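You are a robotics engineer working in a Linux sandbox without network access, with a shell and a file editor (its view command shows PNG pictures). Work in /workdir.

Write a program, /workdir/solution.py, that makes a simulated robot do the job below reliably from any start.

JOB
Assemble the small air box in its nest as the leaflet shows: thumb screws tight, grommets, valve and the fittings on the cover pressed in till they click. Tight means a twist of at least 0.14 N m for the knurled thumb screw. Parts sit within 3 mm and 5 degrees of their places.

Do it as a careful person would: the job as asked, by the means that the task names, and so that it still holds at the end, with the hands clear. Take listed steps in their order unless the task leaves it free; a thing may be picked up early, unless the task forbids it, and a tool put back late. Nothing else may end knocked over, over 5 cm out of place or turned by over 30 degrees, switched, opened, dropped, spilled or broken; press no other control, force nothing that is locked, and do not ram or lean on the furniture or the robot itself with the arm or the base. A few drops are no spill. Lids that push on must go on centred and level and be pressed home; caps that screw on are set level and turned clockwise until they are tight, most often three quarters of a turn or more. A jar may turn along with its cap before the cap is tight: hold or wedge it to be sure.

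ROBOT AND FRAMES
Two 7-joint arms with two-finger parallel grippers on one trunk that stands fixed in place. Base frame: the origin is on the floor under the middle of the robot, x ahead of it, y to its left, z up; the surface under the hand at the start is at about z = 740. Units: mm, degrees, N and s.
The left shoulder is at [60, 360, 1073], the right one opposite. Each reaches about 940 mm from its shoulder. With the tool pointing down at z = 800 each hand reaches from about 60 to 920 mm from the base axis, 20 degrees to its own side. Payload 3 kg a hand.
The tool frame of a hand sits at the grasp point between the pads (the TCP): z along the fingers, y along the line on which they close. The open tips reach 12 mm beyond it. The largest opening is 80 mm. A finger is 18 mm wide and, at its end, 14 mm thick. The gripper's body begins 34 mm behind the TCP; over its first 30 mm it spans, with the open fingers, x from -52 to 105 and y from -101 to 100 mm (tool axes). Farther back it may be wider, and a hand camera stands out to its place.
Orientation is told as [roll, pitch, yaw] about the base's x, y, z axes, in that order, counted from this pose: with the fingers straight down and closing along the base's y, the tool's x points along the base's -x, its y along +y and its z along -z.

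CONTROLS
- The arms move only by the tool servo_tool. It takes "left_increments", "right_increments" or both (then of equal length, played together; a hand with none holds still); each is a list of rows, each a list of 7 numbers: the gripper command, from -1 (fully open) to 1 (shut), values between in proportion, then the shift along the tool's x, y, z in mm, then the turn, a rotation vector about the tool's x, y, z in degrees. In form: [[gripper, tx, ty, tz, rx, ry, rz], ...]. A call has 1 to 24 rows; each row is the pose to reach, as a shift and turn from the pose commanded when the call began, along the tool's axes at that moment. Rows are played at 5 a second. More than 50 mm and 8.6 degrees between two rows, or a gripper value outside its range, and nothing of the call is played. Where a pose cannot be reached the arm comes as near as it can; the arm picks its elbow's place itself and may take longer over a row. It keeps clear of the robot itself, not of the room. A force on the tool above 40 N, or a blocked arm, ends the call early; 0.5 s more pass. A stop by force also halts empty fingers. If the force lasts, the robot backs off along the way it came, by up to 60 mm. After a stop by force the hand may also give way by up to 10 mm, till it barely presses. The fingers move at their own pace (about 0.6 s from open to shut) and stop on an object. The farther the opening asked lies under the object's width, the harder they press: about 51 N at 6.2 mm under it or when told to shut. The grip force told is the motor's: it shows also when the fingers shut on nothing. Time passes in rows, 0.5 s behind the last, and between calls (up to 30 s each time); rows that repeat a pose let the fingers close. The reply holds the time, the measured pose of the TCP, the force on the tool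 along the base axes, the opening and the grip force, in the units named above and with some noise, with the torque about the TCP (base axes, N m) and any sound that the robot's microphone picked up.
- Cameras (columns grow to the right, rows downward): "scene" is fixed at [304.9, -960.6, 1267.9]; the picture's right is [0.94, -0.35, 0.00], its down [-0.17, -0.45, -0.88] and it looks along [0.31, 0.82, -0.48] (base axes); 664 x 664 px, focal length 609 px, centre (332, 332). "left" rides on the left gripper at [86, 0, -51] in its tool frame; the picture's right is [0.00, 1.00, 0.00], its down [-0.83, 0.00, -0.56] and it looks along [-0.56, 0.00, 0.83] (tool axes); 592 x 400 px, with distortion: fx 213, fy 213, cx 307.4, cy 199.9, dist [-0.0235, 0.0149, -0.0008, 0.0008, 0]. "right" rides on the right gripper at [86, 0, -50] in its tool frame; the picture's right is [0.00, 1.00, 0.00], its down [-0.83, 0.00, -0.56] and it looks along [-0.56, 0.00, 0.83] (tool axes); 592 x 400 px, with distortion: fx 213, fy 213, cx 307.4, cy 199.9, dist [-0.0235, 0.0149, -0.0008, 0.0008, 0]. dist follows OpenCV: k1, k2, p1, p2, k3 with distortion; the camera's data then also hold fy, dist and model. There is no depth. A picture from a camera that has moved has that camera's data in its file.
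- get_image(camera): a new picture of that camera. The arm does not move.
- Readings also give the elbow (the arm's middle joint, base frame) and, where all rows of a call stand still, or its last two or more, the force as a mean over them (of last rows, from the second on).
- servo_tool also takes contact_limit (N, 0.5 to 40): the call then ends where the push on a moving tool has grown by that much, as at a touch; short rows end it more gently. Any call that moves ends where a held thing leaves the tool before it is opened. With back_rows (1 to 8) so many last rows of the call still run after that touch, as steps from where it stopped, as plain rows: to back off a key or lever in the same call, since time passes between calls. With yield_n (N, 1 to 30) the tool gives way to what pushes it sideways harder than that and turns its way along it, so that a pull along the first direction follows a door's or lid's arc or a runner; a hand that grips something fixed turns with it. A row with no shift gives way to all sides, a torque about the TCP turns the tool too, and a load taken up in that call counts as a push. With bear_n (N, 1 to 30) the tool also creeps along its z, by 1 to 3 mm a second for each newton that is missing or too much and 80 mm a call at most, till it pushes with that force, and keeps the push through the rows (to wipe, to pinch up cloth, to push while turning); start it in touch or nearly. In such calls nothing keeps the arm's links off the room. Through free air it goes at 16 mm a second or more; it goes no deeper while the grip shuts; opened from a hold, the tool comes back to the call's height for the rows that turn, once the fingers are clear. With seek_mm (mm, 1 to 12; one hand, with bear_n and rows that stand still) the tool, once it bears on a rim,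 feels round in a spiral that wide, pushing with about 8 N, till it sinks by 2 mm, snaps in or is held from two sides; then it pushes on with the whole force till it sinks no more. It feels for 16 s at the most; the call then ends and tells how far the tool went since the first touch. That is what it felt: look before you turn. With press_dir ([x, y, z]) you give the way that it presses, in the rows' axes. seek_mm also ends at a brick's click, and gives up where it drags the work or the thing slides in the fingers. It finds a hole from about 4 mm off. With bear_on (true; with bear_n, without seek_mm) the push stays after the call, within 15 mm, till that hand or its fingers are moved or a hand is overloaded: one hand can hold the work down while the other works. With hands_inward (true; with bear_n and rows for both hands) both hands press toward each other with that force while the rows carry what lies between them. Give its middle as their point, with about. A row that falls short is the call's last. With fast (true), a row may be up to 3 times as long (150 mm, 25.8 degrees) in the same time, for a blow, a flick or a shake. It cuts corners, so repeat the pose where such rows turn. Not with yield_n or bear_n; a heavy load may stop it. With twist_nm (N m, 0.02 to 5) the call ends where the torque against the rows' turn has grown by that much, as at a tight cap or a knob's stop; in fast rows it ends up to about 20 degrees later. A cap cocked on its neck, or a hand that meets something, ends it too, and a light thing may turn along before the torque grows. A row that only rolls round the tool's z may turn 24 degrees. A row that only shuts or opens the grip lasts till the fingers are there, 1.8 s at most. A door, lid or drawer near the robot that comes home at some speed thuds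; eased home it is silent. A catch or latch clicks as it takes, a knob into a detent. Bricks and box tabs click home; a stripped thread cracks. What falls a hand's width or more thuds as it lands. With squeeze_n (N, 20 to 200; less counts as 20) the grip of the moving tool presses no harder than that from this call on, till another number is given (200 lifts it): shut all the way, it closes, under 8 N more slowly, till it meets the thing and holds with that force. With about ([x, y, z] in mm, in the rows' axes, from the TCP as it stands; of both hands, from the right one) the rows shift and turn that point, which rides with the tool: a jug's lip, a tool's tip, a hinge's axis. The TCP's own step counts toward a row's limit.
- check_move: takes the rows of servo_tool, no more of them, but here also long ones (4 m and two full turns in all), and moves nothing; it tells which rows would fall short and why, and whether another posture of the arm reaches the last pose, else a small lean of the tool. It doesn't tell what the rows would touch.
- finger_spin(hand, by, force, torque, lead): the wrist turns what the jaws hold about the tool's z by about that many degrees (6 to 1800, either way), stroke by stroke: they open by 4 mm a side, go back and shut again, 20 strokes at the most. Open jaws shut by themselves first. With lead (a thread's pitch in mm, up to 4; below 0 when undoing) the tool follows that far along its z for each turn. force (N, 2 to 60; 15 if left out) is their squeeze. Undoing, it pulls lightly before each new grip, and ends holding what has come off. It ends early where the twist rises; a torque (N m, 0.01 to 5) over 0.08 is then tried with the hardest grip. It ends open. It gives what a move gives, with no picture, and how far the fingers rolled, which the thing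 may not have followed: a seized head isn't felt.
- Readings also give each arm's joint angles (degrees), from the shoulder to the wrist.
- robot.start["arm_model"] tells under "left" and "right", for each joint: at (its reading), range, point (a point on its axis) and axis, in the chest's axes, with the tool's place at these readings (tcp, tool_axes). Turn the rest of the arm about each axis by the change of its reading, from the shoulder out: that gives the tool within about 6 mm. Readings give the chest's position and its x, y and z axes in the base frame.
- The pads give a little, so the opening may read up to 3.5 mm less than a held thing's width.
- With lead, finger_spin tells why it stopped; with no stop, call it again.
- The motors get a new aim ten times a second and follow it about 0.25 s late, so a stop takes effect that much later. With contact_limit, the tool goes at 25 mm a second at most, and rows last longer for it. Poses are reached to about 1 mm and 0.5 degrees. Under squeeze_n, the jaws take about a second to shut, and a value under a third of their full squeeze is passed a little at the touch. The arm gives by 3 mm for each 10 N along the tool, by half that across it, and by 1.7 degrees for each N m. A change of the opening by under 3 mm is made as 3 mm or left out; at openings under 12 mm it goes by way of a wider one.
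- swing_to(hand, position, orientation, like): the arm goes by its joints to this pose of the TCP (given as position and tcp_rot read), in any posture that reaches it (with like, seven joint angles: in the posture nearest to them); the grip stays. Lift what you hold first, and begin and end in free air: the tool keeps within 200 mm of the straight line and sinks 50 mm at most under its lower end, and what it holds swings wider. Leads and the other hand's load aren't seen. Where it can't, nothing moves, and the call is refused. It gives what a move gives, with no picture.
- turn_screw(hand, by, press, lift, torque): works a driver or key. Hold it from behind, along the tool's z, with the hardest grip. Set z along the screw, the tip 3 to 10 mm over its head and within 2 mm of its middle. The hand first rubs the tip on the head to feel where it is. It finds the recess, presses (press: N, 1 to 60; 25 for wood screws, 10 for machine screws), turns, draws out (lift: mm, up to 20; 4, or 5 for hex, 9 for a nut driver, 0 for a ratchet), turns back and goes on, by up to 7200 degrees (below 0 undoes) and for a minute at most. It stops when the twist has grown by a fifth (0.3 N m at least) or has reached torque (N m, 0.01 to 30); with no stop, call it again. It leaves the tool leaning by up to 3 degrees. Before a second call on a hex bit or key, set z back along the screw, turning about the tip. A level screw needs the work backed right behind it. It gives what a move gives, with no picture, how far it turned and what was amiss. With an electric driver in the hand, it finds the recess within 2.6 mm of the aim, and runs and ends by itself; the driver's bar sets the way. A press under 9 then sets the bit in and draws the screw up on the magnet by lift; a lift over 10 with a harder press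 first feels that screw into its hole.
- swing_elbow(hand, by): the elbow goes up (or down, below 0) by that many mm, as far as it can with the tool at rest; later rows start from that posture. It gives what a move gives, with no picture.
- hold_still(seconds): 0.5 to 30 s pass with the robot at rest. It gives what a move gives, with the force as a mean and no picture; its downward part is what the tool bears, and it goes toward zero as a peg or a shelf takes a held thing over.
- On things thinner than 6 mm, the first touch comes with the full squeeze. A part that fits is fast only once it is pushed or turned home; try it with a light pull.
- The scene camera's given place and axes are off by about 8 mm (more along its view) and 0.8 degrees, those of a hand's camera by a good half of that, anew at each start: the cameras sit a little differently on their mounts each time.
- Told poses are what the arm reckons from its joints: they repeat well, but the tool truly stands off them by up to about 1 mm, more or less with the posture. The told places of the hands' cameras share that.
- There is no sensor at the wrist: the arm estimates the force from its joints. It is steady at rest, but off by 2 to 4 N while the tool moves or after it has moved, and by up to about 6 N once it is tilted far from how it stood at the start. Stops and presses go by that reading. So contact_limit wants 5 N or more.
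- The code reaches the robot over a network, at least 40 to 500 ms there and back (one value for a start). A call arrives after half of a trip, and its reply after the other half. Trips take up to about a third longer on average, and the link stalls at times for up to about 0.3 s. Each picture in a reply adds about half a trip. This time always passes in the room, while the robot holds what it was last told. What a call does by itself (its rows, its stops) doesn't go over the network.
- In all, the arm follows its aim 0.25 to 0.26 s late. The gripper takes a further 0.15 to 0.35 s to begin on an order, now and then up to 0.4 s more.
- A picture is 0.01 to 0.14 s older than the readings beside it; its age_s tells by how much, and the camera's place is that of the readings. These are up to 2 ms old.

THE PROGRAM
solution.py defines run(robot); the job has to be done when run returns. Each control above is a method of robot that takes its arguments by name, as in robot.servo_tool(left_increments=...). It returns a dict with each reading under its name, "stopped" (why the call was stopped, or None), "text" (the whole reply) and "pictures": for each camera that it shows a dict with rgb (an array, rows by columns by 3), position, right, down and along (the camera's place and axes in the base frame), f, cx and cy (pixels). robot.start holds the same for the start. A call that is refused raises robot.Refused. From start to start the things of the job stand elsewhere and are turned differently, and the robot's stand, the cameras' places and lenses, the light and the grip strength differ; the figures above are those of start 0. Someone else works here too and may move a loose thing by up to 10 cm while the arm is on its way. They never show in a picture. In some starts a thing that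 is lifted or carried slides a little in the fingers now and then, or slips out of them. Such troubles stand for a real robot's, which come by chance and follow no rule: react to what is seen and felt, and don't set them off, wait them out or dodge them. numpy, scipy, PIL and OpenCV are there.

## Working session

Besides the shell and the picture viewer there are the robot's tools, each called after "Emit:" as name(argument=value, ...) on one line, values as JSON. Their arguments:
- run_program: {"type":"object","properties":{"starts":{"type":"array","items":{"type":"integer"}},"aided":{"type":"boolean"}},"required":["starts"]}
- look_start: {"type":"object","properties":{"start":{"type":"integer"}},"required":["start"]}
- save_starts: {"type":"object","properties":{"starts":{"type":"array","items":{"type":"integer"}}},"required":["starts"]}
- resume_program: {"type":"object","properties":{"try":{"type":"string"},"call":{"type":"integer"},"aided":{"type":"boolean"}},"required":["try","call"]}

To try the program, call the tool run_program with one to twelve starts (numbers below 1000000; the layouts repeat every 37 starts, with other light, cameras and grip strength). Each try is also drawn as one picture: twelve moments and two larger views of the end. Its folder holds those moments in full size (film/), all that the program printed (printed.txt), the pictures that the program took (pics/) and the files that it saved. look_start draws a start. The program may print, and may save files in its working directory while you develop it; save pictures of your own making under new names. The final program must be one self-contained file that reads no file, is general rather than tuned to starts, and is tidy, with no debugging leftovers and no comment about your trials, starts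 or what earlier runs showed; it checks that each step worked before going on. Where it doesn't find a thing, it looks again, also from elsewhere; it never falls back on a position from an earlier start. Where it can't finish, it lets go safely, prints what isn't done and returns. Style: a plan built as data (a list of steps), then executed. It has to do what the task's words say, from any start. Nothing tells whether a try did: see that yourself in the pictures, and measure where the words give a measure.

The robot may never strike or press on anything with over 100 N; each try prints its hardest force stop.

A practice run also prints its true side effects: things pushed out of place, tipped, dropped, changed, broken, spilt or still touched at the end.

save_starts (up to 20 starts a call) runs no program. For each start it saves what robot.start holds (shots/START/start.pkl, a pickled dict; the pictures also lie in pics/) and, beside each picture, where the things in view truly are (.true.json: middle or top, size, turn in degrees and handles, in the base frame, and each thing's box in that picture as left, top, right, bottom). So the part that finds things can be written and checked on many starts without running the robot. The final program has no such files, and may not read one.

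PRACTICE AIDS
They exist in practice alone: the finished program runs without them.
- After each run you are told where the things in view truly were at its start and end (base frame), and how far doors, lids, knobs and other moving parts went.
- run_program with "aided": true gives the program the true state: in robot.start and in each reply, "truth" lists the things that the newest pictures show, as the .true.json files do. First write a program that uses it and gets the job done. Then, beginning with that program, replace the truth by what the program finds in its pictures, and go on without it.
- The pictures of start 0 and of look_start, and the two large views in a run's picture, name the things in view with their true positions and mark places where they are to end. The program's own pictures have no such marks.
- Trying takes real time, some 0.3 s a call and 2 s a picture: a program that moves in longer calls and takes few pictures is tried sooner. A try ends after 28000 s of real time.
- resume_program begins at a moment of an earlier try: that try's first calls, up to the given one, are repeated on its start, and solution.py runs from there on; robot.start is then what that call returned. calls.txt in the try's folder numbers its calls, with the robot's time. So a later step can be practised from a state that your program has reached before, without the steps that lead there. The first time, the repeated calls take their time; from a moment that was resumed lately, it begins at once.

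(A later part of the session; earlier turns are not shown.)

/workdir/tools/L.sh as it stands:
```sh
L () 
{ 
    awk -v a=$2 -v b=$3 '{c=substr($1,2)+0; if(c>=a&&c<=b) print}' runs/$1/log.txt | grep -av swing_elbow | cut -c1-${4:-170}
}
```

```bash
cd /workdir && cat src/70_job.py
```

```text
# -------------------------------------------------------------------- the job

@dataclass(frozen=True, eq=False)
class Seat:
    """Where a part goes, in the frame of its base. Heights count from there."""
    kind: str
    base: str
    pose: np.ndarray
    entry: float            # the height at which the part meets the rim of its place
    let_go: float           # the height at which the jaws may open
    push: float = 0         # the force with which it is pushed home
    rest: float = 0         # for parts that click in: the height at which they lie before that
    spare: float = 2        # how far over the height for letting go the hand may be stopped with the part surely in

    def lines_up(self, other):
        return self.base == other.base and np.allclose(self.pose[:2, 3], other.pose[:2, 3])


def mirrored(*offsets):
    return [np.array((*offset, 0)) for x, y in offsets for offset in dict.fromkeys((a * x, b * y) for a in SIGNS for b in SIGNS)]


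SCREW_HEAD = 21.3
# The offsets from its aim at which a part is tried in its place, in rounds with a new look before each.
# They reach farthest along x, the way in which the camera looks.
PECKS = (mirrored((0, 0), (1.2, 0), (0.6, 1), (2.4, 0)), mirrored((0, 0), (1.2, 0), (1.8, 1), (0, 1.9)),
         mirrored((0, 0.7), (3.5, 0), (3, 1), (1.2, 2)))


class Job(Bench):
    """Picks parts up and fits them."""

    def __init__(self, robot, wanted):
        super().__init__(robot, wanted)
        self.done, self.pressed, self.tries, self.random = set(), set(), Counter(), np.random.default_rng(0)
        self.sore, self.faults = [], Counter()      # tool poses that have failed, and how often each seat or thing has

    def seated(self, seat, above=0.0):
        return Thing(seat.kind, SHAPES[seat.kind], raised(self.the(seat.base).pose @ seat.pose, above))

    def target(self, seat, arms, choice=None, thing=None):
        end = site(self.seated(seat, seat.let_go), arms, self.relief(thing), self.sore, choice)
        end.seat = seat
        return end

    def table_sites(self, kind, arms, choice=None, as_it_is=None):
        """Sites on the bare table where a part can be set down."""
        (x, y), relief = self.the("housing").pose[:2, 3], self.relief()
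        box, rounds = ((x - 240, x + 200, y - 600, y + 600), 2) if HANDLING[kind].large else ((x - 200, x + 100, y - 450, y + 450), 1)
        return [site(thing, arms, relief, self.sore, choice, HANDLING[kind].rights, price)
                for spot in free_spots(kind, self.arms, relief, box, rounds)
                for thing, price in resting(kind, spot, as_it_is) if relief.at(thing.skin, 10).max() == TABLE]

    def stops(self, kind):
        """Pairs of sites for setting a part down and taking it up again: on the table, or in a free hole of the trays."""
        relief = self.relief()
        stops = [(down, site(down.thing, self.arms, relief, self.sore)) for down in self.table_sites(kind, self.arms)]
        for hole, yaw in itertools.product(HANDLING[kind].holes, range(0, 360, 30)):
            seat = Seat(kind, "nest", flat(*hole, yaw), 8, 2)
            thing = self.seated(seat)
            if relief.at(thing.middle, 26) < thing.pose[2, 3] + seat.entry + 3 and not self.the("nest").shape.blocks(
                    place(seat.pose, thing.shape.skin), 1).any():
                stop = site(thing, self.arms, relief, self.sore)
                stop.seat = seat
                stops.append((stop, stop))
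        return stops

    def way(self, thing, seat, toll=2.0):
        """The moves that take a part to its seat. Without a seat, or from a tight spot, the one that takes it into the open."""
        rolls = HANDLING[thing.kind].rolls if thing.pose[2, 3] < TABLE + 1.2 and tilt(thing.pose) < 8 else (0,)
        start, lying = [site(thing, self.arms, self.relief(), self.sore, rolls=rolls)], thing.pose[:3, :3]
        ends = [self.target(seat, self.arms, None, thing)] if seat else self.table_sites(thing.kind, self.arms)
        way = cheapest_way(start, ends)
        if seat and not (way and way[0].price < 3 + toll):
            way = cheapest_way(start, ends, self.stops(thing.kind), toll)
        if tilt(thing.pose) > 150 and thing.kind in ("bush", "screw"):      # it stands on its head, and is let go so that it topples
            lying = turn(X, 118)
            way = way or cheapest_way(start, self.table_sites(thing.kind, self.arms, None, lying))
        effort = way[0].effort if way else np.inf
        if effort > (3.5 if thing.shape.radius < 50 else 7) + toll and thing.kind not in LARGE:
            tight = pinch(thing, self.arms, self.relief(thing), self.sore, self.random)
            if tight.prices.min() + 2.5 < effort:
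                return cheapest_way([tight], self.table_sites(thing.kind, self.arms, tight.grasps, lying)) or way
        return way

    def choose(self, seat):
        """The part that is easiest to take to a seat, and an arm for it."""
        def price(move):
            thing = move.start.thing
            return min(move.price, move.start.prices.min() + 6, 99) - 3 * thing.score + 5 * self.caged(thing)

        relief, end = self.relief(), self.target(seat, self.arms)
        move = min((Move(site(thing, self.arms, relief, self.sore), end) for thing in self.loose(seat.kind)), key=price)
        return move.start.thing, self.arms[move.arm] if move.price < np.inf else self.nearer_arm(move.start.thing.middle)

    def find(self, seat):
        """The part for a seat, seen from close by. One in doubt is taken only if the whole bench shows no better."""
        for _ in range(2):
            for _ in itertools.chain([None], self.search(seat.kind)):
                while self.loose(seat.kind):
                    thing, arm = self.choose(seat)
                    if self.examine(arm, thing) and not self.uncage(thing):
                        return thing
            self.refuted.clear()
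            self.obscure.add(seat.kind)
        raise DeadEnd(f"no {seat.kind} is to be seen")

    @staticmethod
    def grip(arm, kind, width):
        """Closes the jaws on a part, on a hard one by stages so as not to jolt it. False if it isn't about that wide."""
        handling = HANDLING[kind]
        if handling.soft:
            return arm.squash(width)
        for opening in (width + 3.2, width - 0.2):
            if 12 < opening < arm.asked - 3:
                arm.jaws(opening, squeeze_n=handling.squeeze)
        arm.jaws(0, squeeze_n=handling.squeeze)
        return arm.grip_force > 3.5 and width - 4.5 < arm.opening < width + 2.5

    def take(self, move):
        """Grips a part and lifts it."""
        arm, thing = self.arms[move.arm], move.start.thing
        self.travel(arm, raised(move.take, 35), move.opening)
        seen = fit(thing, [arm.look()], self.beside(thing), (5, 3, 2, 1.5), SLIDING, thing)
        self.sore.append(move.take)
        if seen.score < 0.15:
            self.faults[thing] += 1
            if self.faults[thing] > 1:
                self.refute(thing)
            raise Setback(f"the {thing.kind} is not where it was")
        tool = shifted(move.take, 0.75 * (seen.middle - thing.middle))
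        arm.settle(raised(tool, 28))
        if arm.feel(tool) > 2:
            raise Setback(f"the hand met something on its way to the {thing.kind}")
        as_planned = self.grip(arm, thing.kind, move.width)
        if not (as_planned or move.start.pinched and 3 < arm.opening < move.width + 6 and arm.grip_force > 3.5):
            arm.jaws(move.opening)
            raise Setback(f"the jaws did not close on the {thing.kind} as planned")
        self.things.remove(thing)
        arm.held = thing.at(shifted(inverse(move.grasp), (tool - arm.pose)[2, 3] * arm.pose[2, :3]))
        arm.width, arm.gripped = move.width if as_planned else arm.opening + 1, arm.opening
        arm.move(raised(arm.pose, 35), speed=70)
        self.check_load(arm, arm.look())
        self.sore.pop()
        return arm

    def check_load(self, arm, view):
        """Measures how the held part lies between the jaws. It is taken to lie as before unless another way fits much better."""
        held = arm.held
        around = [t.at(inverse(arm.pose) @ t.pose) for t in self.beside(held.at(arm.pose @ held.pose))]
        ways = [(held.pose, 1.2)] + [(shifted(held.pose, d * way), 1 - 0.3 * (way @ DEPTH[:3]) ** 4)
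                                     for d in (-3, 3, 7) for way in (Z, -arm.pose[2, :3])] \
            + [(twisted(held.pose, turn(Y, a), 7 * Z), 0.9) for a in (-14, 14)] \
            + [(held.pose @ flat(0, 0, 0, a), 1) for a in (-12, 12) if held.kind == "elbow"]
        squashes = [1] + [(arm.opening + 1) / arm.width] * bool(8 < arm.opening < arm.width - 2.5)
        fits = {fit(held.at(T), [view.from_tool(squash)], around, (4, 3, 2, 1.5), IN_JAWS, held.at(T)): credit
                for T, credit in ways for squash in squashes}
        best = max(fits, key=lambda t: t.score * fits[t])
        if not arm.holding or arm.gripped < 3 and best.score < 0.2:
            raise Lost(f"the {held.kind} is not in the hand")
        arm.held = best if best.score > 0.2 else held

    @staticmethod
    def grasp(arm):
        """The choice of grasps of a loaded hand: the one it has, and dearer ones close to it for borderline cases."""
        near = [np.eye(4)] + [twisted(frame(-1.2 * Z), turn(Y, lean), 8 * Z) for lean in (0, -4, 4)]
        return inverse(arm.held.pose) @ near, np.full(4, arm.width), np.array([0, 12, 13, 13])

    def release(self, arm, opening):
        thing, arm.held = arm.held.at(arm.pose @ arm.held.pose), None
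        self.things.append(thing)
        arm.jaws(opening)
        arm.move(raised(arm.pose, 25), speed=70)
        return thing

    def set_down(self, arm, end=None):
        """Sets the held part on the table: at a planned site if that will do, else at the easiest."""
        kind, choice = arm.held.kind, self.grasp(arm)
        sites = [site(end.thing, [arm], self.relief(), self.sore, choice, HANDLING[kind].rights)] if end else []
        if not sites or sites[0].prices.min() > 8:
            sites += self.table_sites(kind, [arm], choice, (arm.pose @ arm.held.pose)[:3, :3])
        best = min((Move(s, s) for s in sites), key=lambda move: move.price, default=None)
        if not best or best.price == np.inf:
            raise Setback(f"there is no place for the {kind}")
        self.sore.append(best.give)
        self.travel(arm, raised(best.give, 14))
        arm.feel(raised(best.give, -2))
        self.sore.pop()
        return self.release(arm, best.opening)

    def insert(self, arm, seat, base=None):
        """Puts the held part into its place and lets it go. The base is looked at from there, unless it is given."""
        known, hidden = self.the(seat.base), bool(base)
        target = self.target(seat, [arm], self.grasp(arm))
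        move = Move(target, target)
        if move.price == np.inf:
            raise Setback(f"the {seat.kind} can't be fitted with this grasp")
        base, home = base or known, inverse(known.pose) @ raised(move.give, -seat.let_go) @ inverse(move.grasp)
        shallow = seat.rest > seat.entry - 4        # its height doesn't tell whether it is in: that has to be felt for

        def tool(above, aside=0 * X):
            return shifted(base.pose @ home @ inverse(arm.held.pose), above * Z + turn(Z, heading(move.give)) @ aside)

        def high():
            return arm.pose[2, 3] - tool(0)[2, 3]

        def sinks():
            touch = high()
            arm.bear(18, 4)
            if not self.heard.clicked and high() > max(touch - 0.9, seat.entry - 2):
                arm.bear(18, 4, seek_mm=3)
            return self.heard.clicked or high() < seat.entry + 1

        def goes_in(aside):
            arm.settle(tool(high(), aside))
            arm.feel(tool(seat.let_go - 1.5, aside), 6 if seat.kind in LARGE else 11)
            if self.heard.clicked or high() < min(seat.let_go + seat.spare, seat.entry - 2) or shallow and sinks():
                if seat.kind == "bush" and high() > seat.let_go + 2:        # leaning fingers have met the grommet
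                    arm.move(raised(arm.pose, 1.5))
                if seat.kind == "screw":        # it draws the cover into line with the housing
                    off = ((self.the("housing").pose - known.pose) @ seat.pose)[:3, 3] * (1, 1, 0)
                    arm.settle(shifted(tool(seat.let_go, aside), off))
                    known.pose = shifted(known.pose, off)
                return True
            arm.move(raised(arm.pose, max(seat.entry + 3 - high(), 3)))
            return False

        hover = min(seat.entry + np.array([14, 24, 34]),       # as low as the camera still sees the part over the walls
                    key=lambda h: known.hides(place(tool(h), arm.held.skin), place(tool(h), CAMERA)).mean() + h / 300)
        self.travel(arm, tool(hover))
        for pecks in PECKS:
            for _ in range(3):
                view = arm.look()
                self.check_load(arm, view)
                base = base if hidden else self.sighted(known, [view])
                miss = gap(arm.pose, tool(hover))
                arm.settle(tool(hover))
                if miss[0] < 1.5 and miss[1] < 2:
                    break
            self.heard.clicked = False
            arm.feel(tool(seat.entry + 3))
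            if any(map(goes_in, [0 * X] if shallow else pecks)) and not (seat.kind == "screw" and self.has_slid(arm)):
                return self.release(arm, move.opening)
            arm.move(raised(arm.pose, hover - high()), speed=70)
        self.sore.append(tool(seat.let_go))
        raise Setback(f"the {seat.kind} does not go in")

    def has_slid(self, arm):
        """Whether the held part has given way between the jaws."""
        before = arm.held
        self.check_load(arm, arm.look())
        moved = gap(before.pose, arm.held.pose)[0] > 3.5 or angle(before.pose[:3, 2], arm.held.pose[:3, 2]) > 8
        return moved and arm.held.score > 0.35

    def locate(self, thing, seat):
        """Looks how a part lies on its base. False if it is off its seat."""
        arm = next((arm for arm in self.arms if not arm.parked), self.nearer_arm(thing.middle))
        views = self.look_round(arm, thing.skin[::len(thing.skin) // 30], (140, 180, 230), 3, self.relief(thing))
        base, seen = self.the(seat.base), fit(thing, views, self.beside(thing))
        if seen.score < 0.2:
            raise Setback(f"the {thing.kind} is not in its place")
        thing.pose = base.pose @ inverse(self.sighted(base, views).pose) @ seen.pose
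        if not self.lies_in(thing, seat):
            return False
        thing.pose = flat(*thing.pose[:2, 3], self.seated(seat).pose[2, 3], heading(thing.pose))
        return True

    def locate_base(self, seat):
        self.locate(*next((thing, its) for its, thing in self.fitted.items() if its.kind == seat.base))

    def lies_in(self, thing, seat):
        """Whether a part lies in a seat, if not yet pressed home."""
        pitch, offset = 360 / HANDLING[seat.kind].symmetry, inverse(self.seated(seat).pose) @ thing.pose
        offset[2, 3] -= np.clip(offset[2, 3], 0, max(seat.rest, seat.entry - 3) if seat.push else 0)
        distance, yaw = np.linalg.norm(offset[:3, 3]), abs((heading(offset) + pitch / 2) % pitch - pitch / 2) * (pitch > 90)
        if seat.kind in ("filter", "cover"):
            return distance < 2 and np.hypot(tilt(offset), yaw) < 1.5
        return distance < 2.5 and yaw < 3 and tilt(offset) < (3.5 if thing.shape.radius > 50 else 8)

    def set_aside(self, thing):
        if self.examine(self.nearer_arm(thing.middle), thing):
            self.carry(thing, None)

    def riders(self, thing):
        """The small loose parts that lie within a thing's outline."""
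        outline = cv2.convexHull(thing.skin[:, :2].astype("f4"))
        return [t for t in self.loose() if t.kind in SMALL and max(cv2.pointPolygonTest(outline, tuple(p[:2]), True) for p in t.skin[::5]) > 1]

    def caged(self, thing):
        """Whether a part lies low in a cell of the grid, where the fingers can hardly get at it."""
        return tilt(thing.pose) > 15 and thing.skin[:, 2].min() < TABLE + 4 and any(thing in self.riders(t) for t in self.loose("grid"))

    def uncage(self, thing):
        """Frees a caged part by lifting the grid away. False if it isn't caged, or if that can't be done."""
        if not self.caged(thing) or self.faults["grid"] > 2 or not self.way(self.the("grid"), None):
            return False
        self.faults["grid"] += 1
        grid = self.the("grid")
        for rider in self.riders(grid):
            if not self.caged(rider):
                self.set_aside(rider)
        lay = inverse(grid.pose) @ thing.pose
        self.set_aside(grid)
        if thing in self.things and not self.examine(self.nearer_arm(thing.middle), thing):
            self.things += [thing.at(moved.pose @ lay) for moved in self.loose("grid")]     # it may have come along
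            self.faults["grid"] = 3
        return True

    def clear_off(self, thing):
        """Sets aside what lies within a thing's outline, but for the only part of its own kind."""
        for rider in self.riders(thing):
            if rider.kind != thing.kind or self.wanted[thing.kind] > 1:
                self.set_aside(rider)

    def drag(self, thing):
        """Draws a part out of a tight spot, or into easier reach. False if there is no way to do so."""
        found = stroke(thing, self.arms, self.relief(thing), self.sore, self.random)
        if found:
            arm, tool, shift = found
            self.sore.append(tool)
            self.travel(arm, raised(tool, 14), 0)
            if arm.feel(raised(tool, -3)) < 6:
                start = arm.pose
                arm.play(between(start, shifted(start, shift), 5), contact_limit=15)
                thing.pose = shifted(thing.pose, (arm.pose - start)[:3, 3] * (0.8, 0.8, 0))
            arm.move(raised(arm.pose, 25), speed=70)
            self.forget(thing)
            next(self.search(thing.kind))
        return bool(found)

    def make_room(self, thing):
        """Sets aside the nearest loose thing that may be in the way of the hand."""
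        def distance(other):
            return np.linalg.norm(other.skin - thing.middle, axis=1).min()

        for other in sorted((t for t in self.loose() if t is not thing and distance(t) < 160), key=distance):
            if not self.examine(self.nearer_arm(other.middle), other):
                return
            if self.way(other, None):
                return self.carry(other, None)

    def carry(self, thing, seat):
        """Takes a part to its seat, by way of the table if one grasp won't do, and gives it as it lies then."""
        for toll in range(2, 14, 2):
            way = self.way(thing, seat, toll)
            failures = sum(np.linalg.norm(tool[:3, 3] - thing.middle) < 30 for tool in self.sore)
            if (not way or way[0].effort > 4 and failures % 3 == 2) and self.drag(thing):
                raise Setback(f"the {thing.kind} had to be drawn into the open first")
            if not way:
                if seat:
                    self.make_room(thing)
                raise Setback(f"there was no way to grip the {thing.kind}")
            arm, end = self.arms[way[0].arm], way[0].end
            if seat and end.seat is seat:
                base = None
                if seat.kind in LARGE:      # it will hide its base, so that is looked at first
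                    self.travel(arm, raised(way[0].give, 60), 80)
                    base = self.sighted(self.the(seat.base), [arm.look()])
                return self.insert(self.take(way[0]), seat, base)
            thing = self.insert(self.take(way[0]), end.seat) if end.seat else self.set_down(self.take(way[0]), end)
            if not self.examine(self.arms[way[len(way) > 1].arm], thing) and seat:
                raise Setback(f"the {thing.kind} is not where it was set down")
            if not seat:
                return thing
        raise Setback(f"the {thing.kind} does not come to lie as needed")

    def fit_part(self, seat):
        """Finds a part and puts it in its place. One that lies there already is left, unless that has been tried."""
        def may_be_latched(part):       # the whole box would come up with it
            return seat.rest and part.pose[2, 3] < self.seated(seat, 3).pose[2, 3]

        if seat in self.fitted:
            return
        thing = next((t for t in self.loose(seat.kind) if self.lies_in(t, seat) and (self.faults[seat] < 2 or may_be_latched(t))), None)
        if not thing:
            self.clear_off(self.seated(seat))
            thing = self.find(seat)
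            if thing.kind in LARGE:
                self.clear_off(thing)
            thing = self.carry(thing, seat)
        if (thing.shape.radius > 50 or thing.kind == "elbow") and not self.locate(thing, seat):     # others are checked later
            raise Setback(f"the {seat.kind} does not lie true")
        if thing.shape is SHAPES["bushed grommet"]:
            upper, thing.shape = next(other for other in BUSHES if other.lines_up(seat)), SHAPES["grommet"]
            self.fitted[upper] = self.seated(upper)
            self.things.append(self.fitted[upper])
        self.fitted[seat] = thing

    def unfit(self, arm, seat, why):
        """Takes note that a part is not in its place after all, and that the one under it has to be checked."""
        self.faults[seat] += 1
        self.pressed.discard(seat)
        self.done -= {step for step in self.done if step.seat is seat
                      or step.action is Job.press and step.seat.lines_up(seat)}
        self.examine(arm, self.fitted.pop(seat))
        return Setback(why)

    def inspect(self, seat):
        """Looks whether a part is still in its seat."""
        thing, relief = self.fitted[seat], self.relief(self.fitted[seat])
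        arm, top = self.nearer_arm(thing.middle), thing.skin[thing.skin[:, 2] > thing.skin[:, 2].max() - 7]
        views = self.look_round(arm, top[::len(top) // 30], (125, 155, 195), 2, relief)
        seen = judged(fit(thing, views, self.beside(thing), (4, 3, 2, 1.5), LEVEL), views, self.beside(thing), relief)
        if seen.score < (0.3 if seat.kind == "grommet" else 0.12) or gap(seen.pose, thing.pose)[0] > 4:
            raise self.unfit(arm, seat, f"the {seat.kind} has left its place")

    def stance(self, tools, opening, thing):
        """The best arm and the best of some tool poses for working on a thing; no pose if there is no room."""
        relief, prices = self.relief(thing), []
        for arm in self.arms:
            postures, room = arm.chain.solve(np.concatenate([tools, [arm.pose]]))[0], arm.chain.leeway(tools)
            prices.append(abs(postures[:-1] - postures[-1]).max(1) / 300 + 3 * (arm is not self.nearer_arm(thing.middle))
                          + np.where(room > 0, 5 * (1 - room / 40).clip(0) ** 2, np.inf))
        prices += relief.crowding(tools, BODY, BODY_GRADES) + relief.crowding(tools, finger_points(opening), FINGER_GRADES) \
            + angle(tools[:, :3, 2], -Z) / 4
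        arm, k = np.unravel_index(np.argmin(prices), prices.shape)
        return self.arms[arm], tools[k] if prices[arm, k] < np.inf else None

    def press(self, seat, paces=(1, 2.5, 4.5)):
        """Pushes a part home with the shut fingertips, harder and harder till it has clicked. A grommet may bear its bush."""
        upper = next((other for other in self.fitted if other.kind == "bush" and other.lines_up(seat)), seat)
        thing, home, again = self.fitted[upper], self.seated(upper), seat in self.pressed
        top = place(home.pose, (0, 0, thing.shape.skin[:, 2].max()))
        arm, tool = self.stance(fingertips(top, (0, -12, 12, -24, 24)), 0, thing)
        if tool is None or self.relief(thing).at(top) > top[2]:
            if again:       # it has been built over since
                return
            self.make_room(thing)
            raise Setback(f"there is no room to press the {seat.kind}")
        if again and seat is upper and seat.kind == "grommet":
            self.inspect(seat)
        self.travel(arm, raised(tool, seat.entry + 5), 0)
        if again and not self.heard.loose:
            return
        self.heard.clicked &= not again
        high = arm.feel(raised(tool, -4)) - 4
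        if -3 < high < max(seat.rest + 3, upper.entry - 1) and not (again and self.heard.clicked):
            if seat.rest > 3:
                arm.shove(seat.push)
            arm.bear(20 if self.heard.clicked and seat.rest > 3 else seat.push, 8)
            for pace in paces if seat.rest else ():
                if not (self.heard.clicked or again and seat.rest > 3) or arm.pose[2, 3] - tool[2, 3] > 3:
                    arm.bear(15)
                    arm.play([raised(arm.pose, -depth) for depth in np.arange(pace, 16, pace)])
                    arm.bear(8)
            high = arm.pose[2, 3] - tool[2, 3]
        arm.move(raised(tool, 25), speed=70)
        leeway, self.heard.clicked = 3.5 if seat.rest and self.heard.clicked else 2.4, False
        if abs(high) > leeway:
            raise self.unfit(arm, upper, f"the {upper.kind} does not sit as deep as it should")
        thing.pose, self.fitted[seat].pose = home.pose, self.seated(seat).pose
        self.pressed.add(seat)

    def mend(self):
        """After a pop: looks whether the bushes are still in, and presses the parts that click till it is made up for."""
        if self.heard.popped:
            for seat in [seat for seat in self.fitted if seat.kind == "bush"]:
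                self.inspect(seat)
            self.heard.popped = False
            for paces, seat in itertools.product(((), (1,)), [seat for seat in self.fitted if seat.rest and seat in self.pressed]):
                if self.heard.loose:
                    self.press(seat, paces)
            self.heard.loose *= self.heard.popped

    def reach_screw(self, seat):
        """Takes the shut fingers to over a screw. Gives the arm, and its pose on the head of one not yet turned in."""
        screw, nest = self.fitted[seat], self.the("nest")
        screw.pose = self.the("housing").pose @ COVER.pose @ seat.pose
        arm, head = self.stance(fingertips(place(screw.pose, (0, 0, 39 - TIP)), [0]), 32, screw)
        if head is None:
            self.make_room(screw)
            raise Setback("there is no room for the hand at a screw")
        self.travel(arm, raised(head, 32), 32)
        off = place(self.sighted(nest, [arm.look()]).pose @ inverse(nest.pose), screw.middle) - screw.middle
        top = shifted(raised(head, TIP + 4), 0.7 * off * (1, 1, 0))
        arm.move(raised(top, 15), 0)
        return arm, top

    def start_screw(self, seat):
        """Runs a screw less than half way in, so that the cover can still give to the others."""
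        arm, top = self.reach_screw(seat)
        roll, heights = arm.joints[6], [arm.twirl(top)]
        while -7.5 < heights[-1] < 4 and heights[-1] > max(heights[0] - 1, -3) and len(heights) < 7:
            heights.append(arm.twirl(top))
        arm.roll_to(roll)
        if not -7.5 < heights[-1] < 4:
            raise self.unfit(arm, seat, "a screw does not stand in its hole")

    def tighten(self, seat):
        """Runs a screw down onto the cover, and gives it a last turn with the hardest grip."""
        arm, top = self.reach_screw(seat)
        roll, heights = arm.joints[6], [arm.twirl(top) for _ in range(5)]
        arm.roll_to(roll)
        if not -7.5 < heights[-1] < 4:
            raise self.unfit(arm, seat, "a screw does not stand in its hole")
        arm.jaws(32)
        arm.feel(raised(top, heights[-1] - TIP))
        arm.settle(raised(top, heights[-1] - TIP))
        if not (self.grip(arm, "screw", SCREW_HEAD) and any(arm.spin(1800) for _ in range(4))):
            arm.jaws(32)
            arm.roll_to(roll)
            raise Setback("a screw does not draw down")
        self.fitted[seat].pose[2, 3] = self.seated(seat, -5.5).pose[2, 3]
        for _ in range(6):
            arm.jaws(32)
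            arm.roll_to(roll)
            self.grip(arm, "screw", SCREW_HEAD)
            arm.jaws(0, squeeze_n=200)
            arm.play([arm.pose @ flat(0, 0, 0, a) for a in range(3, 46, 3)], twist_nm=0.3)
            if "torque" in arm.trouble:
                arm.play([arm.pose @ flat(0, 0, 0, a) for a in range(3, 19, 3)])
                return arm.jaws(32)
        arm.jaws(32)
        raise Setback("a screw does not get tight")

    def hands_clear(self):
        for arm in self.arms:
            self.park(arm)

    def lay_down(self, arm):
        """Gets rid of a load: on a free spot if it can, else where the hand is."""
        for _ in range(3):
            try:
                arm.play(between(arm.pose, raised(arm.pose, 20), 14))
                self.check_load(arm, arm.look())
                return self.set_down(arm)
            except Setback as setback:
                if isinstance(setback, Lost) or not arm.held:
                    return
        arm.feel(raised(arm.pose, TABLE - arm.pose[2, 3]))
        self.release(arm, arm.opening + 12)

    def recover(self):
        """After a setback: hands up, and what they hold back on the table. What they have lost is looked for at once."""
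        for arm in self.arms:
            load = arm.held
            if load:
                self.lay_down(arm)
            if arm.pose[2, 3] < TABLE + 160:
                arm.play(between(arm.pose, raised(arm.pose, 30), 14))
            if arm.held:
                self.last_seen[load.kind], arm.held = place(arm.pose, load.middle), None
                self.refuted.clear()
                next(self.search(load.kind))

    def review(self):
        """Looks over the whole bench again."""
        self.take_stock(self.look_over(self.whole, 225, 40, self.arms), self.whole)
```

```bash
cd /workdir && export OMP_NUM_THREADS=1 OPENBLAS_NUM_THREADS=1 && (TAG=fix python tools/small.py 34 9 3 > /tmp/a.txt 2>&1 &) ; TAG=fix python tools/small.py 7 5 12; sleep 15; cat /tmp/a.txt; . tools/L.sh; L 085_start191 1425 1470 200
```

```text
7 31s min 0.43 mean 0.600 | 
5 26s min 0.43 mean 0.616 | 
12 17s min 0.49 mean 0.629 | 
34 22s min 0.37 mean 0.627 screw[153. 174.  18.]0.37 | off screw[785.0, -53.0, 754.0] d4 t75/71 0.37
[1426 2523s]   measured  bung[ 381.2 -101.4  749.3] t98 s0.42 local [ 150.8 -178.4    9.3] moved 1.2 2 (was s0.43)
[1438 2539s]   measured  bung[ 380.8 -101.5  748.1] t90 s0.49 local [ 150.9 -178.8    8.1] moved 1.3 8 (was s0.43)
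[1438 2539s]   way L w16/30 u45y179-d45y-75 t0H (1.4/2.0)
[1445 2552s]     feel -0.1 z757.9 xy[-0.2 -0. ] 
[1447 2553s]      stopped: stopped in row 1 (left hand): the held thing left the tool; the commanded pose is now the measured one
[1448 2556s]     grip True w15.7/15.7 gf37.0
[1450 2557s]     load [-0.   0.2 -0. ] [-0.  -2.7  0.1] s0.50 w15.7 gf36.9
[1450 2557s]   insert
[1451 2557s]      heard thud
[1451 2557s]      stopped: stopped in row 17 (left hand): the held thing left the tool; the commanded pose is now the measured one
[1451 2561s] !! fit part (bung): the bung has slipped from the hand
[1452 2561s]      heard thud
[1454 2564s]   look over [270. 570.  82. 382.]
```

```bash
cd /workdir && cat src/60_plan.py src/80_run.py
```

```text
# ------------------------------------------------------------ planning grasps

@dataclass(frozen=True)
class Grip:
    """Two faces of a part: their middle, the part's axis that joins them, their distance and half their length."""
    middle: tuple
    axis: str
    width: float
    half: float
    price: float = 0.0


@dataclass(frozen=True)
class Handling:
    """How a kind of part is gripped and set down."""
    grips: tuple
    symmetry: int = 24      # how many turns about its axis look alike
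    rests: tuple = (0, 90)  # the tilts at which it may be set down on the table
    rights: float = 8       # how far off such a tilt it may be let go
    squeeze: float = 30
    soft: bool = False
    shaky: float = 0        # the price of standing it on the table, where it may topple
    large: bool = False
    holes: tuple = ()       # where its underside comes to lie when it is stood in a hole of the trays
    rolls: tuple = (0,)     # by how much the jaws may be askew as they close, so that the part tips into line


def waist(z0, z1, width, price=0.0):
    return Grip((0, 0, (z0 + z1) / 2), "y", width, (z1 - z0) / 2, price)


def ends(height, half):
    return Grip((0, 0, height / 2), "z", height, half, 0.8)


HANDLING = {
    "grommet": Handling((waist(10.1, 18, 21.6), waist(0, 10, 13, 0.8), ends(18, 6)), rests=(0, 90, 180), rights=16, soft=True),
    "bush": Handling((waist(17.1, 25, 13.4), waist(2, 14, 7.2, 0.8), ends(25, 3.5)), rests=(80,), rights=16),
    "valve": Handling((waist(8, 18, 15.5), waist(0, 8, 9.2, 0.8), ends(18, 4.5)), rests=(0, 90, 180), soft=True),
    "baffle": Handling((Grip((0, 0, 18), "x", 11.8, 4), *(Grip((0, s * 32, 16), "x", 2.5, 5, 1.5) for s in SIGNS),
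                        *(Grip((s * 4.6, 0, 18), "y", 39.4, 4, 2) for s in SIGNS)),
                       2, (0, 72), 0, shaky=4, holes=((231.8, 137.1, 2),), rolls=(0, -9, 9, -18, 18, -27, 27)),
    "grid": Handling((waist(1, 9, 10.7), *(Grip((s * 42, 0, 5), "y", 10.7, 4, 1.5) for s in SIGNS),
                      *(Grip((0, s * 53.8, 4.6), "y", 3.5, 4, 4) for s in SIGNS),
                      *(Grip((s * 27.9, t * 18, 4.5), "x", 2.5, 3.5, 4) for s in SIGNS for t in SIGNS)),
                     2, (0,), 0, 40, large=True),
    "filter": Handling((waist(23.5, 36, 10.5),), 2, (0,), 0, 40, large=True),
    "cover": Handling((Grip((*TUBE, 48), "x", 44, 9),), 1, (0,), 0, 50, large=True),
    "screw": Handling((waist(32.6, 43, 21.3), waist(16.5, 27, 11, 0.8), ends(43, 2.4)), rests=(75,), rights=16, squeeze=40),
    "bung": Handling((waist(11, 21, 15.7), waist(0, 7, 10.5, 0.8), ends(21, 5)), rests=(0, 98, 180)),
    "elbow": Handling((waist(13, 27, 15.7), Grip((9, 0, 21.9), "x", 33.7, 5), ends(30.5, 5), Grip((0, 0, 3.5), "x", 10.8, 3.5, 1)),
                      1, (90,), squeeze=40, holes=((254, 185, 4.3), (-24, 142.3, 11.3), (-120, 142.3, 11.3))),
    "sensor": Handling((waist(11.1, 24.1, 18.1), Grip((7, 0, 18.8), "x", 40, 4.3), ends(24.1, 4.3)), 1, (0, 90), squeeze=40),
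    "straightener": Handling((waist(14, 26, 11.9), waist(0, 13.5, 39.2, 0.8))),
    "cap": Handling((waist(12.8, 26.2, 41.3), waist(2, 12, 55.1, 1.5)), rests=(0, 109)),
}
OPENINGS = ((14, 0), (8, 0.4), (4.5, 1.5))      # how much wider than the part the jaws may open, and at what price

@functools.cache
def grasps_of(kind):
    """The ways to grip a part: tool poses in its frame, widths, and prices for how poorly the pads lie on it."""
    handling, found = HANDLING[kind], []
    for grip in handling.grips:
        closing, boxes = {"x": turn(Z, 90), "y": np.eye(3), "z": turn(X, 90)}[grip.axis], finger_boxes(grip.width + 1)
        skin = SHAPES[kind].skin - grip.middle
        skin = skin[(abs(skin @ closing[:, 1]) > grip.width / 2) & (np.linalg.norm(skin, axis=1) < 65)]
        leans = np.arange(-180, 180, 15 if grip.price else 7.5)
        leans = leans[abs(leans) < (5 if grip.axis == "z" and handling.symmetry > 2 else 50 if handling.large else 181)]
        flips = (0, 180) if handling.symmetry == 1 or grip.axis == "z" else (0,)
        offsets = (0, -2.5, 2.5, -5, 5) + (-7.5, 7.5) * (kind == "baffle")
        for flip, lean, x, z in itertools.product(flips, leans, offsets, (5.5, 7.5, 9.5, 11.5)):
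            R = closing @ turn(Z, flip) @ turn(Y, lean) @ DOWN
            line = np.linspace(-grip.half, grip.half, 21)[:, None] * (closing[:, 2] @ R) + (x, 0, z)
            on_pad = np.mean((abs(line[:, 0]) < 9) & (line[:, 2] < TIP))
            points = (skin @ R + (x, 0, z))[:, None]
            if on_pad * grip.half > 1.6 and not np.all((points > boxes[:, 0] - 0.3) & (points < boxes[:, 1] + 0.3), -1).any():
                found.append((frame(grip.middle - R @ (x, 0, z), R), grip.width,
                              grip.price + 3 * (1 - on_pad) ** 2 + 0.2 * (x / 5) ** 2 + 0.02 * z))
    return tuple(map(np.array, zip(*found)))


@dataclass(eq=False)
class Site:
    """Where a part is, or is to go, and for each arm and grasp the price, pose and opening with which it is held there."""
    thing: Thing
    grasps: tuple
    prices: np.ndarray
    tools: np.ndarray
    openings: np.ndarray
    pinched: bool = False   # the hold is not on two faces, so the part may turn in it
    seat: object = None     # the seat that it is in, if it is in one


def stance_prices(tools, room, sore):
    """For each arm, the price of tool poses: for leaning, for being near its limits, and for having failed before."""
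    lean, roll = angle(tools[:, :3, 2], -Z), angle(tools[:, :3, 1], Z) - 90
    failed = sum(np.all(abs(tools - tool)[:, :3] < (0.3, 0.3, 0.3, 20), (1, 2)) for tool in sore)
    return np.where(room > 0, 0.6 * (lean / 45) ** 2 + (roll / 22) ** 2 + 3 * failed + 2.5 * (1 - room / 24).clip(0) ** 2, np.inf)


def site(thing, arms, relief, sore=(), choice=None, slack=0, price=0.0, rolls=(0,)):
    """Works out a site for a choice of grasps, or for all. The hand may lean off a grasp by up to the slack, and roll."""
    choice = choice or grasps_of(thing.kind)
    (grasps, widths, _), symmetry, pose = choice, HANDLING[thing.kind].symmetry, thing.pose
    if symmetry > 2:
        level = (Y if abs(tilt(pose) - 90) > 82 else np.cross(Z, pose[:3, 2])) @ pose[:3, :3]
        pose = pose @ flat(0, 0, 0, np.degrees(np.arctan2(-level[0], level[1])))
    held = (pose @ frame(R=turn(Z, np.arange(symmetry) * 360 / symmetry)))[:, None] @ grasps
    k, held, relief = np.nonzero(held[..., 2, 2] < 0)[1], held[held[..., 2, 2] < 0], relief.near(thing.middle, [thing])
    found = Site(thing, choice, np.full((len(arms), len(grasps)), np.inf), np.zeros((len(arms), len(grasps), 4, 4)),
                 np.zeros((len(arms), len(grasps))))
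    for off, roll in itertools.product(range(-slack, slack + 1, 8), rolls):
        tools = held @ twisted(np.eye(4), turn(Y, off) @ turn(X, roll), 8 * Z)
        i = np.flatnonzero((angle(tools[:, :3, 2], -Z) < 84) & (abs(angle(tools[:, :3, 1], Z) - 90) < 40))
        i = i[relief.spare(tools[i], BODY[::11], 0) > 0]
        room = np.array([arm.chain.leeway(tools[i]) for arm in arms])
        i, room = i[room.max(0) > 0], room[:, room.max(0) > 0]
        tools, fingers, openings = tools[i], np.full(len(i), np.inf), np.zeros(len(i))
        body = price + abs(off) / 11 + abs(roll) / 11 + relief.crowding(tools, BODY, BODY_GRADES)
        for width, (wider, extra) in itertools.product(set(widths), OPENINGS):
            j, opening = np.flatnonzero((widths[k[i]] == width) & (body < np.inf) & (fingers > extra)), max(width + wider, 12)
            tried = extra + relief.crowding(tools[j], finger_points(opening), FINGER_GRADES)
            j, tried = j[tried < fingers[j]], tried[tried < fingers[j]]
            fingers[j], openings[j] = tried, opening
        for a, prices in enumerate(body + fingers + stance_prices(tools, room, sore)):
            j = np.argsort(prices)
            j = j[np.unique(k[i][j], return_index=True)[1]]
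            j = j[prices[j] < found.prices[a, k[i][j]]]
            found.prices[a, k[i][j]], found.tools[a, k[i][j]], found.openings[a, k[i][j]] = prices[j], tools[j], openings[j]
    return found


def pad_contacts(points):
    """For sets of points in the tool frame: their least and greatest y between the pads, and a price for a poor hold."""
    x, y, z = np.moveaxis(points, -1, 0)
    inside, ends, centres, price = np.minimum(9 - abs(x), np.minimum(TIP - z, z + 6)), [], [], 0
    for sign in (-1, 1):
        outer, pad, core = (np.where(inside > margin, sign * y, -99) for margin in (-1.2, 0, 1.8))
        weights = np.exp((pad - pad.max(1, keepdims=True)) / 0.6)
        ends.append(sign * pad.max(1))
        centres.append(np.c_[np.sum(weights * x, 1), np.sum(weights * z, 1)] / weights.sum(1, keepdims=True))
        slope, depth = (outer.max(1) - core.max(1)) / 3, np.max(inside * (weights > 0.25), 1)
        price += 4 * slope ** 2 + 0.1 * (6.5 - depth).clip(0) ** 2
    width = ends[1] - ends[0]
    askew = np.linalg.norm(centres[1] - centres[0], axis=1) / np.maximum(width, 1)
    return *ends, np.minimum(price + 5 * askew ** 2, 60) + 3 * (6.5 - width).clip(0, 9)


def pinch(thing, arms, bare, sore, random):
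    """A site for a part in a tight spot, with one hold: the best that a random search over the hand's poses finds."""
    def crowding(relief, poses, points, grades):
        prices = relief.crowding(poses, points, grades)
        prices[prices == np.inf] = 14 - relief.spare(poses[prices == np.inf], points[::3], grades[-1][0]).clip(-30, 0) / 2
        return prices

    def jaws(relief, tools, openings, grades):
        return np.max([crowding(relief, shifted(T, openings[:, None] / 2 * T[:, :3, 1]), finger, grades)
                       for T in (tools, tools @ flat(0, 0, 0, 180))], 0)

    def rate(genes):
        """A gene: yaw, lean and roll, a point near the fingertips, how far off centre the part is, and the play."""
        R = turn(Z, genes[:, 0]) @ turn(Y, genes[:, 1]) @ turn(X, genes[:, 2]) @ DOWN
        tcp = genes[:, 3:6] - 8 * R[:, :, 2]
        low, high, hold = pad_contacts((skin - tcp[:, None].astype("f4")) @ R.astype("f4"))
        tools = frame(tcp + ((low + high) / 2 + genes[:, 6])[:, None] * R[:, :, 1], R)
        widths, play = (high - low).clip(0), genes[:, 7].clip(3, 14)
        openings = (widths + play + 2 * abs(genes[:, 6])).clip(12, 80)
        hold += (np.linalg.norm(genes[:, 3:6] - thing.middle, axis=1) / 18 - 1).clip(0)
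        prices = hold + 0.3 * abs(genes[:, 6]) + 1.5 * ((14 - play) / 9.5) ** 3 + crowding(relief, tools, BODY, BODY_GRADES) \
            + jaws(relief, tools, openings, FINGER_GRADES) + 0.5 * jaws(bare, tools, widths, FINGER_GRADES[2:])
        room = np.array([arm.chain.leeway(tools) for arm in arms])
        return prices + stance_prices(tools, room.clip(0.01), sore) + (room <= 0) * (14 - room / 5), tools, widths, openings

    skin, finger = thing.skin.astype("f4"), finger_points(0)[finger_points(0)[:, 1] >= 0]
    bare, relief = bare.near(thing.middle), bare.near(thing.middle, [thing])
    genes = np.c_[random.uniform((0, -45, -35), (360, 70, 35), (3000, 3)), random.choice(skin, 3000), np.tile((0, 6), (3000, 1))]
    prices = np.concatenate([rate(batch)[0].min(0) for batch in np.split(genes, 6)])
    for count in np.geomspace(250, 8, 24).astype(int):      # each of the best goes on to the best of its offspring
        genes, prices = genes[np.argsort(prices)[:count]], np.sort(prices)[:count]
        scales = random.choice((0.25, 0.6, 1.5), (500 // count, count, 1)) * (8, 6, 5, 1.8, 1.8, 1.8, 0.5, 2)
        brood = genes + scales * random.normal(size=scales.shape)
        tried = np.vstack([prices, rate(brood.reshape(-1, 8))[0].min(0).reshape(-1, count)])
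        genes, prices = np.vstack([genes[None], brood])[tried.argmin(0), np.arange(count)], tried.min(0)
    best = genes[[np.argmin(prices)]]
    prices, tools, widths, openings = rate(best)
    grasps = inverse(thing.pose) @ tools @ frame(-best[0, 6] * Y)
    return Site(thing, (grasps, widths, np.zeros(1)), np.where(prices < 14, prices, np.inf),
                np.array([tools] * len(arms)), np.array([openings] * len(arms)), True)


def stroke(thing, arms, bare, sore, random):
    """An arm, a tool pose and a shift that draw a part to where it is easier to grip, with the shut fingertips on its top."""
    def rate(tools):
        return bare.crowding(tools, BODY, BODY_GRADES) + bare.crowding(tools, finger_points(0), FINGER_GRADES) \
            + stance_prices(tools, np.array([arm.chain.leeway(tools) for arm in arms]), sore)

    def drawback(shift):
        end, trail = thing.at(shifted(thing.pose, shift)), skin + shift * np.linspace(0.1, 1, 10)[:, None, None]
        blocked = np.mean(bare.at(trail) > trail[..., 2] + 1.5)
        reach = max(arm.chain.solve(frame(end.middle[None], DOWN))[1][0] for arm in arms)
        return 30 * blocked - min(reach, 20) / 20 + sum(np.mean(bare.at(end.skin, d) > skin[:, 2].min() + 3) for d in (10, 25, 50)) \
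            + (min(site(end, arms, bare).prices.min(), 12) if blocked < 0.15 else 12)

    bare, own, skin, top = bare.near(thing.middle, reach=430), Relief([thing]), thing.skin, thing.skin[:, 2].max()
    points = random.choice(skin[skin[:, 2] > top - 3], 100) + random.uniform(-8, 8, (100, 3))
    tools = np.concatenate([fingertips(point, (0, -15, 15, -30, 30, 45, 58)) for point in points])
    tools = shifted(tools, -own.spare(tools, finger_points(0), 0)[:, None] * Z)
    own.heights[own.heights < top - 3] = 0
    tools = tools[own.spare(tools, finger_points(0), 0) < 0.3]
    aside = np.linalg.norm((tools[:, :3, 3] + TIP * tools[:, :3, 2] - thing.middle)[:, :2], axis=1) / 8
    shifts = np.array([d * turn(Z, a) @ X for d in (30, 60, 90) for a in range(0, 360, 20)])
    drawbacks, found = np.array([drawback(shift) for shift in shifts]), [(np.inf,)]
    drawbacks[drawbacks > drawback(0 * X) - 0.3] = np.inf
    for k in np.argsort(rate(tools).min(0) + aside)[:40]:
        prices = rate(shifted(tools[k], shifts * np.linspace(0, 1, 4)[:, None, None]).reshape(-1, 4, 4))
        prices = 0.5 * prices.reshape(len(arms), 4, -1).max(1) + aside[k] + drawbacks
        arm, shift = np.unravel_index(np.argmin(prices), prices.shape)
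        found.append((prices[arm, shift], arms[arm], tools[k], shifts[shift]))
    return min(found, key=lambda entry: entry[0])[1:]


@dataclass(eq=False)
class Move:
    """A part carried from one site to another with one grasp."""
    start: Site
    end: Site

    def __post_init__(self):
        prices = self.start.prices + self.end.prices + self.start.grasps[2]
        self.arm, k = np.unravel_index(np.argmin(prices), prices.shape)
        self.price, self.grasp, self.width = prices[self.arm, k], self.start.grasps[0][k], self.start.grasps[1][k]
        self.effort = self.start.prices[self.arm, k] + self.start.grasps[2][k]
        self.take, self.opening, self.give = self.start.tools[self.arm, k], self.start.openings[self.arm, k], self.end.tools[self.arm, k]


def free_spots(kind, arms, relief, box, rounds):
    """Places on the table with much room around them: in easy reach of both arms if there is such a place, and of each."""
    points = lattice(box, [TABLE], 20).reshape(-1, 3).astype(float)
    room = np.sum([relief.at(points, within) == TABLE for within in range(20, 141, 20)], 0) * 20.0
    reach = np.array([arm.chain.solve(frame(points + 20 * Z, DOWN))[1] for arm in arms]).clip(-20, 30)
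    room[room < 0.6 * SHAPES[kind].radius + 10] = -np.inf
    for weights in ((3, 3), (4, 0.5), (0.5, 4)) * rounds:
        if room.max() > 0:
            spot = points[np.argmax(room + weights @ reach)]
            room[np.linalg.norm(points - spot, axis=1) < 90] = -np.inf
            yield spot


def resting(kind, spot, as_it_is=None):
    """The poses in which a part may be set down on a spot, with prices. It may also be let go as it is turned, a little above."""
    shape, handling = SHAPES[kind], HANDLING[kind]
    ways = [(turn(Y if handling.symmetry == 2 else X, side * lean), 0)
            for lean in handling.rests for side in SIGNS[:1 + (handling.symmetry == 1 and lean > 0)]]
    for lying, drop in ways + [(as_it_is, drop) for drop in (1, 6, 12) if as_it_is is not None]:
        for yaw in [0] if handling.symmetry > 2 and abs(lying[2, 2]) > 0.9999 else range(0, 360, 30):
            R = turn(Z, yaw) @ lying
            pose = frame(spot - R @ shape.middle * (1, 1, 0) + Z * (drop - np.min(shape.skin @ R[2])), R)
            yield Thing(kind, shape, pose), handling.shaky * (lying[2, 2] > 0.9) + 2 * bool(drop) + drop / 3


def cheapest_way(starts, ends, stops=(), toll=2.0):
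    """The cheapest chain of moves from one of the starts to one of the ends, by way of stops at a toll each.
    A stop is a pair of sites: for setting the part down, and for taking it up again."""
    def price(way):
        return sum(move.price + toll for move in way)

    ways, found = {start: [] for start in starts}, []
    for _ in range(3):
        found += [way + [Move(here, end)] for here, way in ways.items() for end in ends]
        ways = {up: min((way + [Move(here, down)] for here, way in ways.items()), key=price) for down, up in stops}
    return min((way for way in found if price(way) < np.inf), key=price, default=None)

# ------------------------------------------------------------------- the plan

@dataclass(frozen=True, eq=False)
class Step:
    action: object
    seat: Seat = None

    def __str__(self):
        return self.action.__name__.replace("_", " ") + (f" ({self.seat.kind})" if self.seat else "")


def steps(seats, *actions):
    return [Step(action, seat) for seat in seats for action in actions]


GROMMETS = [Seat("grommet", "housing", flat(*ear, 17), entry=7.8, let_go=3, push=30, rest=1.5) for ear in EARS]
BUSHES = [Seat("bush", "housing", flat(*ear, 18.5), entry=16.9, let_go=1.5, push=30, spare=8) for ear in EARS]
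BAFFLE = Seat("baffle", "housing", flat(-18, 0, 11), entry=51, let_go=2.5)
VALVE = Seat("valve", "housing", flat(*VALVE_BOSS, 12), entry=7.3, let_go=1, push=30, rest=5.1)
GRID = Seat("grid", "housing", flat(0, 0, 33.7), entry=28.3, let_go=3)
FILTER = Seat("filter", "housing", flat(0, 0, 44), entry=18, let_go=3)
COVER = Seat("cover", "housing", flat(0, 0, 63.1), entry=4.5, let_go=2.2)
SCREWS = [Seat("screw", "cover", flat(*LUGS[k], -0.6), entry=10.6, let_go=8.2) for k in (0, 3, 1, 2)]
FITTINGS = [Seat("bung", "cover", flat(*BUNG_BOSS, 24), entry=7.5, let_go=2, push=30, rest=5.6),
            Seat("elbow", "cover", flat(*ELBOW_BOSS, 24, 180), entry=7.5, let_go=2, push=30, rest=5.6),
            Seat("sensor", "cover", flat(*SENSOR_BOSS, 25.1, -90), entry=6.6, let_go=2, push=30, rest=4.5),
            Seat("straightener", "cover", flat(*TUBE, 43.9), entry=13.7, let_go=2, push=8),
            Seat("cap", "cover", flat(*TUBE, 48.1), entry=9.5, let_go=2, push=30, rest=1.3)]
MEND = Step(Job.mend)

PLAN = [
    Step(Job.survey),
    *steps(GROMMETS, Job.fit_part, Job.press),
    *steps(BUSHES, Job.fit_part, Job.press),
    MEND,
    *steps([BAFFLE], Job.fit_part),
    *steps([VALVE], Job.fit_part, Job.press),
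    *steps(BUSHES, Job.inspect),
    *steps([GRID, FILTER, COVER], Job.fit_part),
    *steps(SCREWS, Job.locate_base, Job.fit_part, Job.start_screw),
    *steps(SCREWS, Job.tighten),
    *steps(FITTINGS, Job.fit_part, Job.press),
    *steps(BUSHES, Job.inspect),
    Step(Job.hands_clear),
]
ATTEMPTS = 10


def attempt(job, step):
    """Carries out a step, or else recovers from the setback. A pop calls for mending before the work goes on."""
    troubles = (Setback, job.arms[0].robot.Refused)
    try:
        step.action(job, *[step.seat] * bool(step.seat))
        job.done.add(step)
    except troubles as setback:
        print(f"{step}: {setback}")
        job.tries[step] += ATTEMPTS if isinstance(setback, DeadEnd) else 1
        with contextlib.suppress(*troubles):
            job.recover()
            if job.tries[step] in (3, 6) and step.action is Job.fit_part:
                job.review()
    if job.heard.popped and MEND in job.done and job.faults[MEND] < ATTEMPTS:
        job.faults[MEND] += 1
        job.done.remove(MEND)


def run(robot):
    job = Job(robot, Counter(step.seat.kind for step in PLAN if step.action is Job.fit_part))
    while (to_do := [step for step in PLAN if step not in job.done]) and job.tries[to_do[0]] < ATTEMPTS and not job.overdue:
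        attempt(job, to_do[0])
    if to_do:
        attempt(job, PLAN[-1])
        print("Not done:", ", ".join(str(step) for step in PLAN if step not in job.done))
    else:
        print("The air box is assembled.")
```

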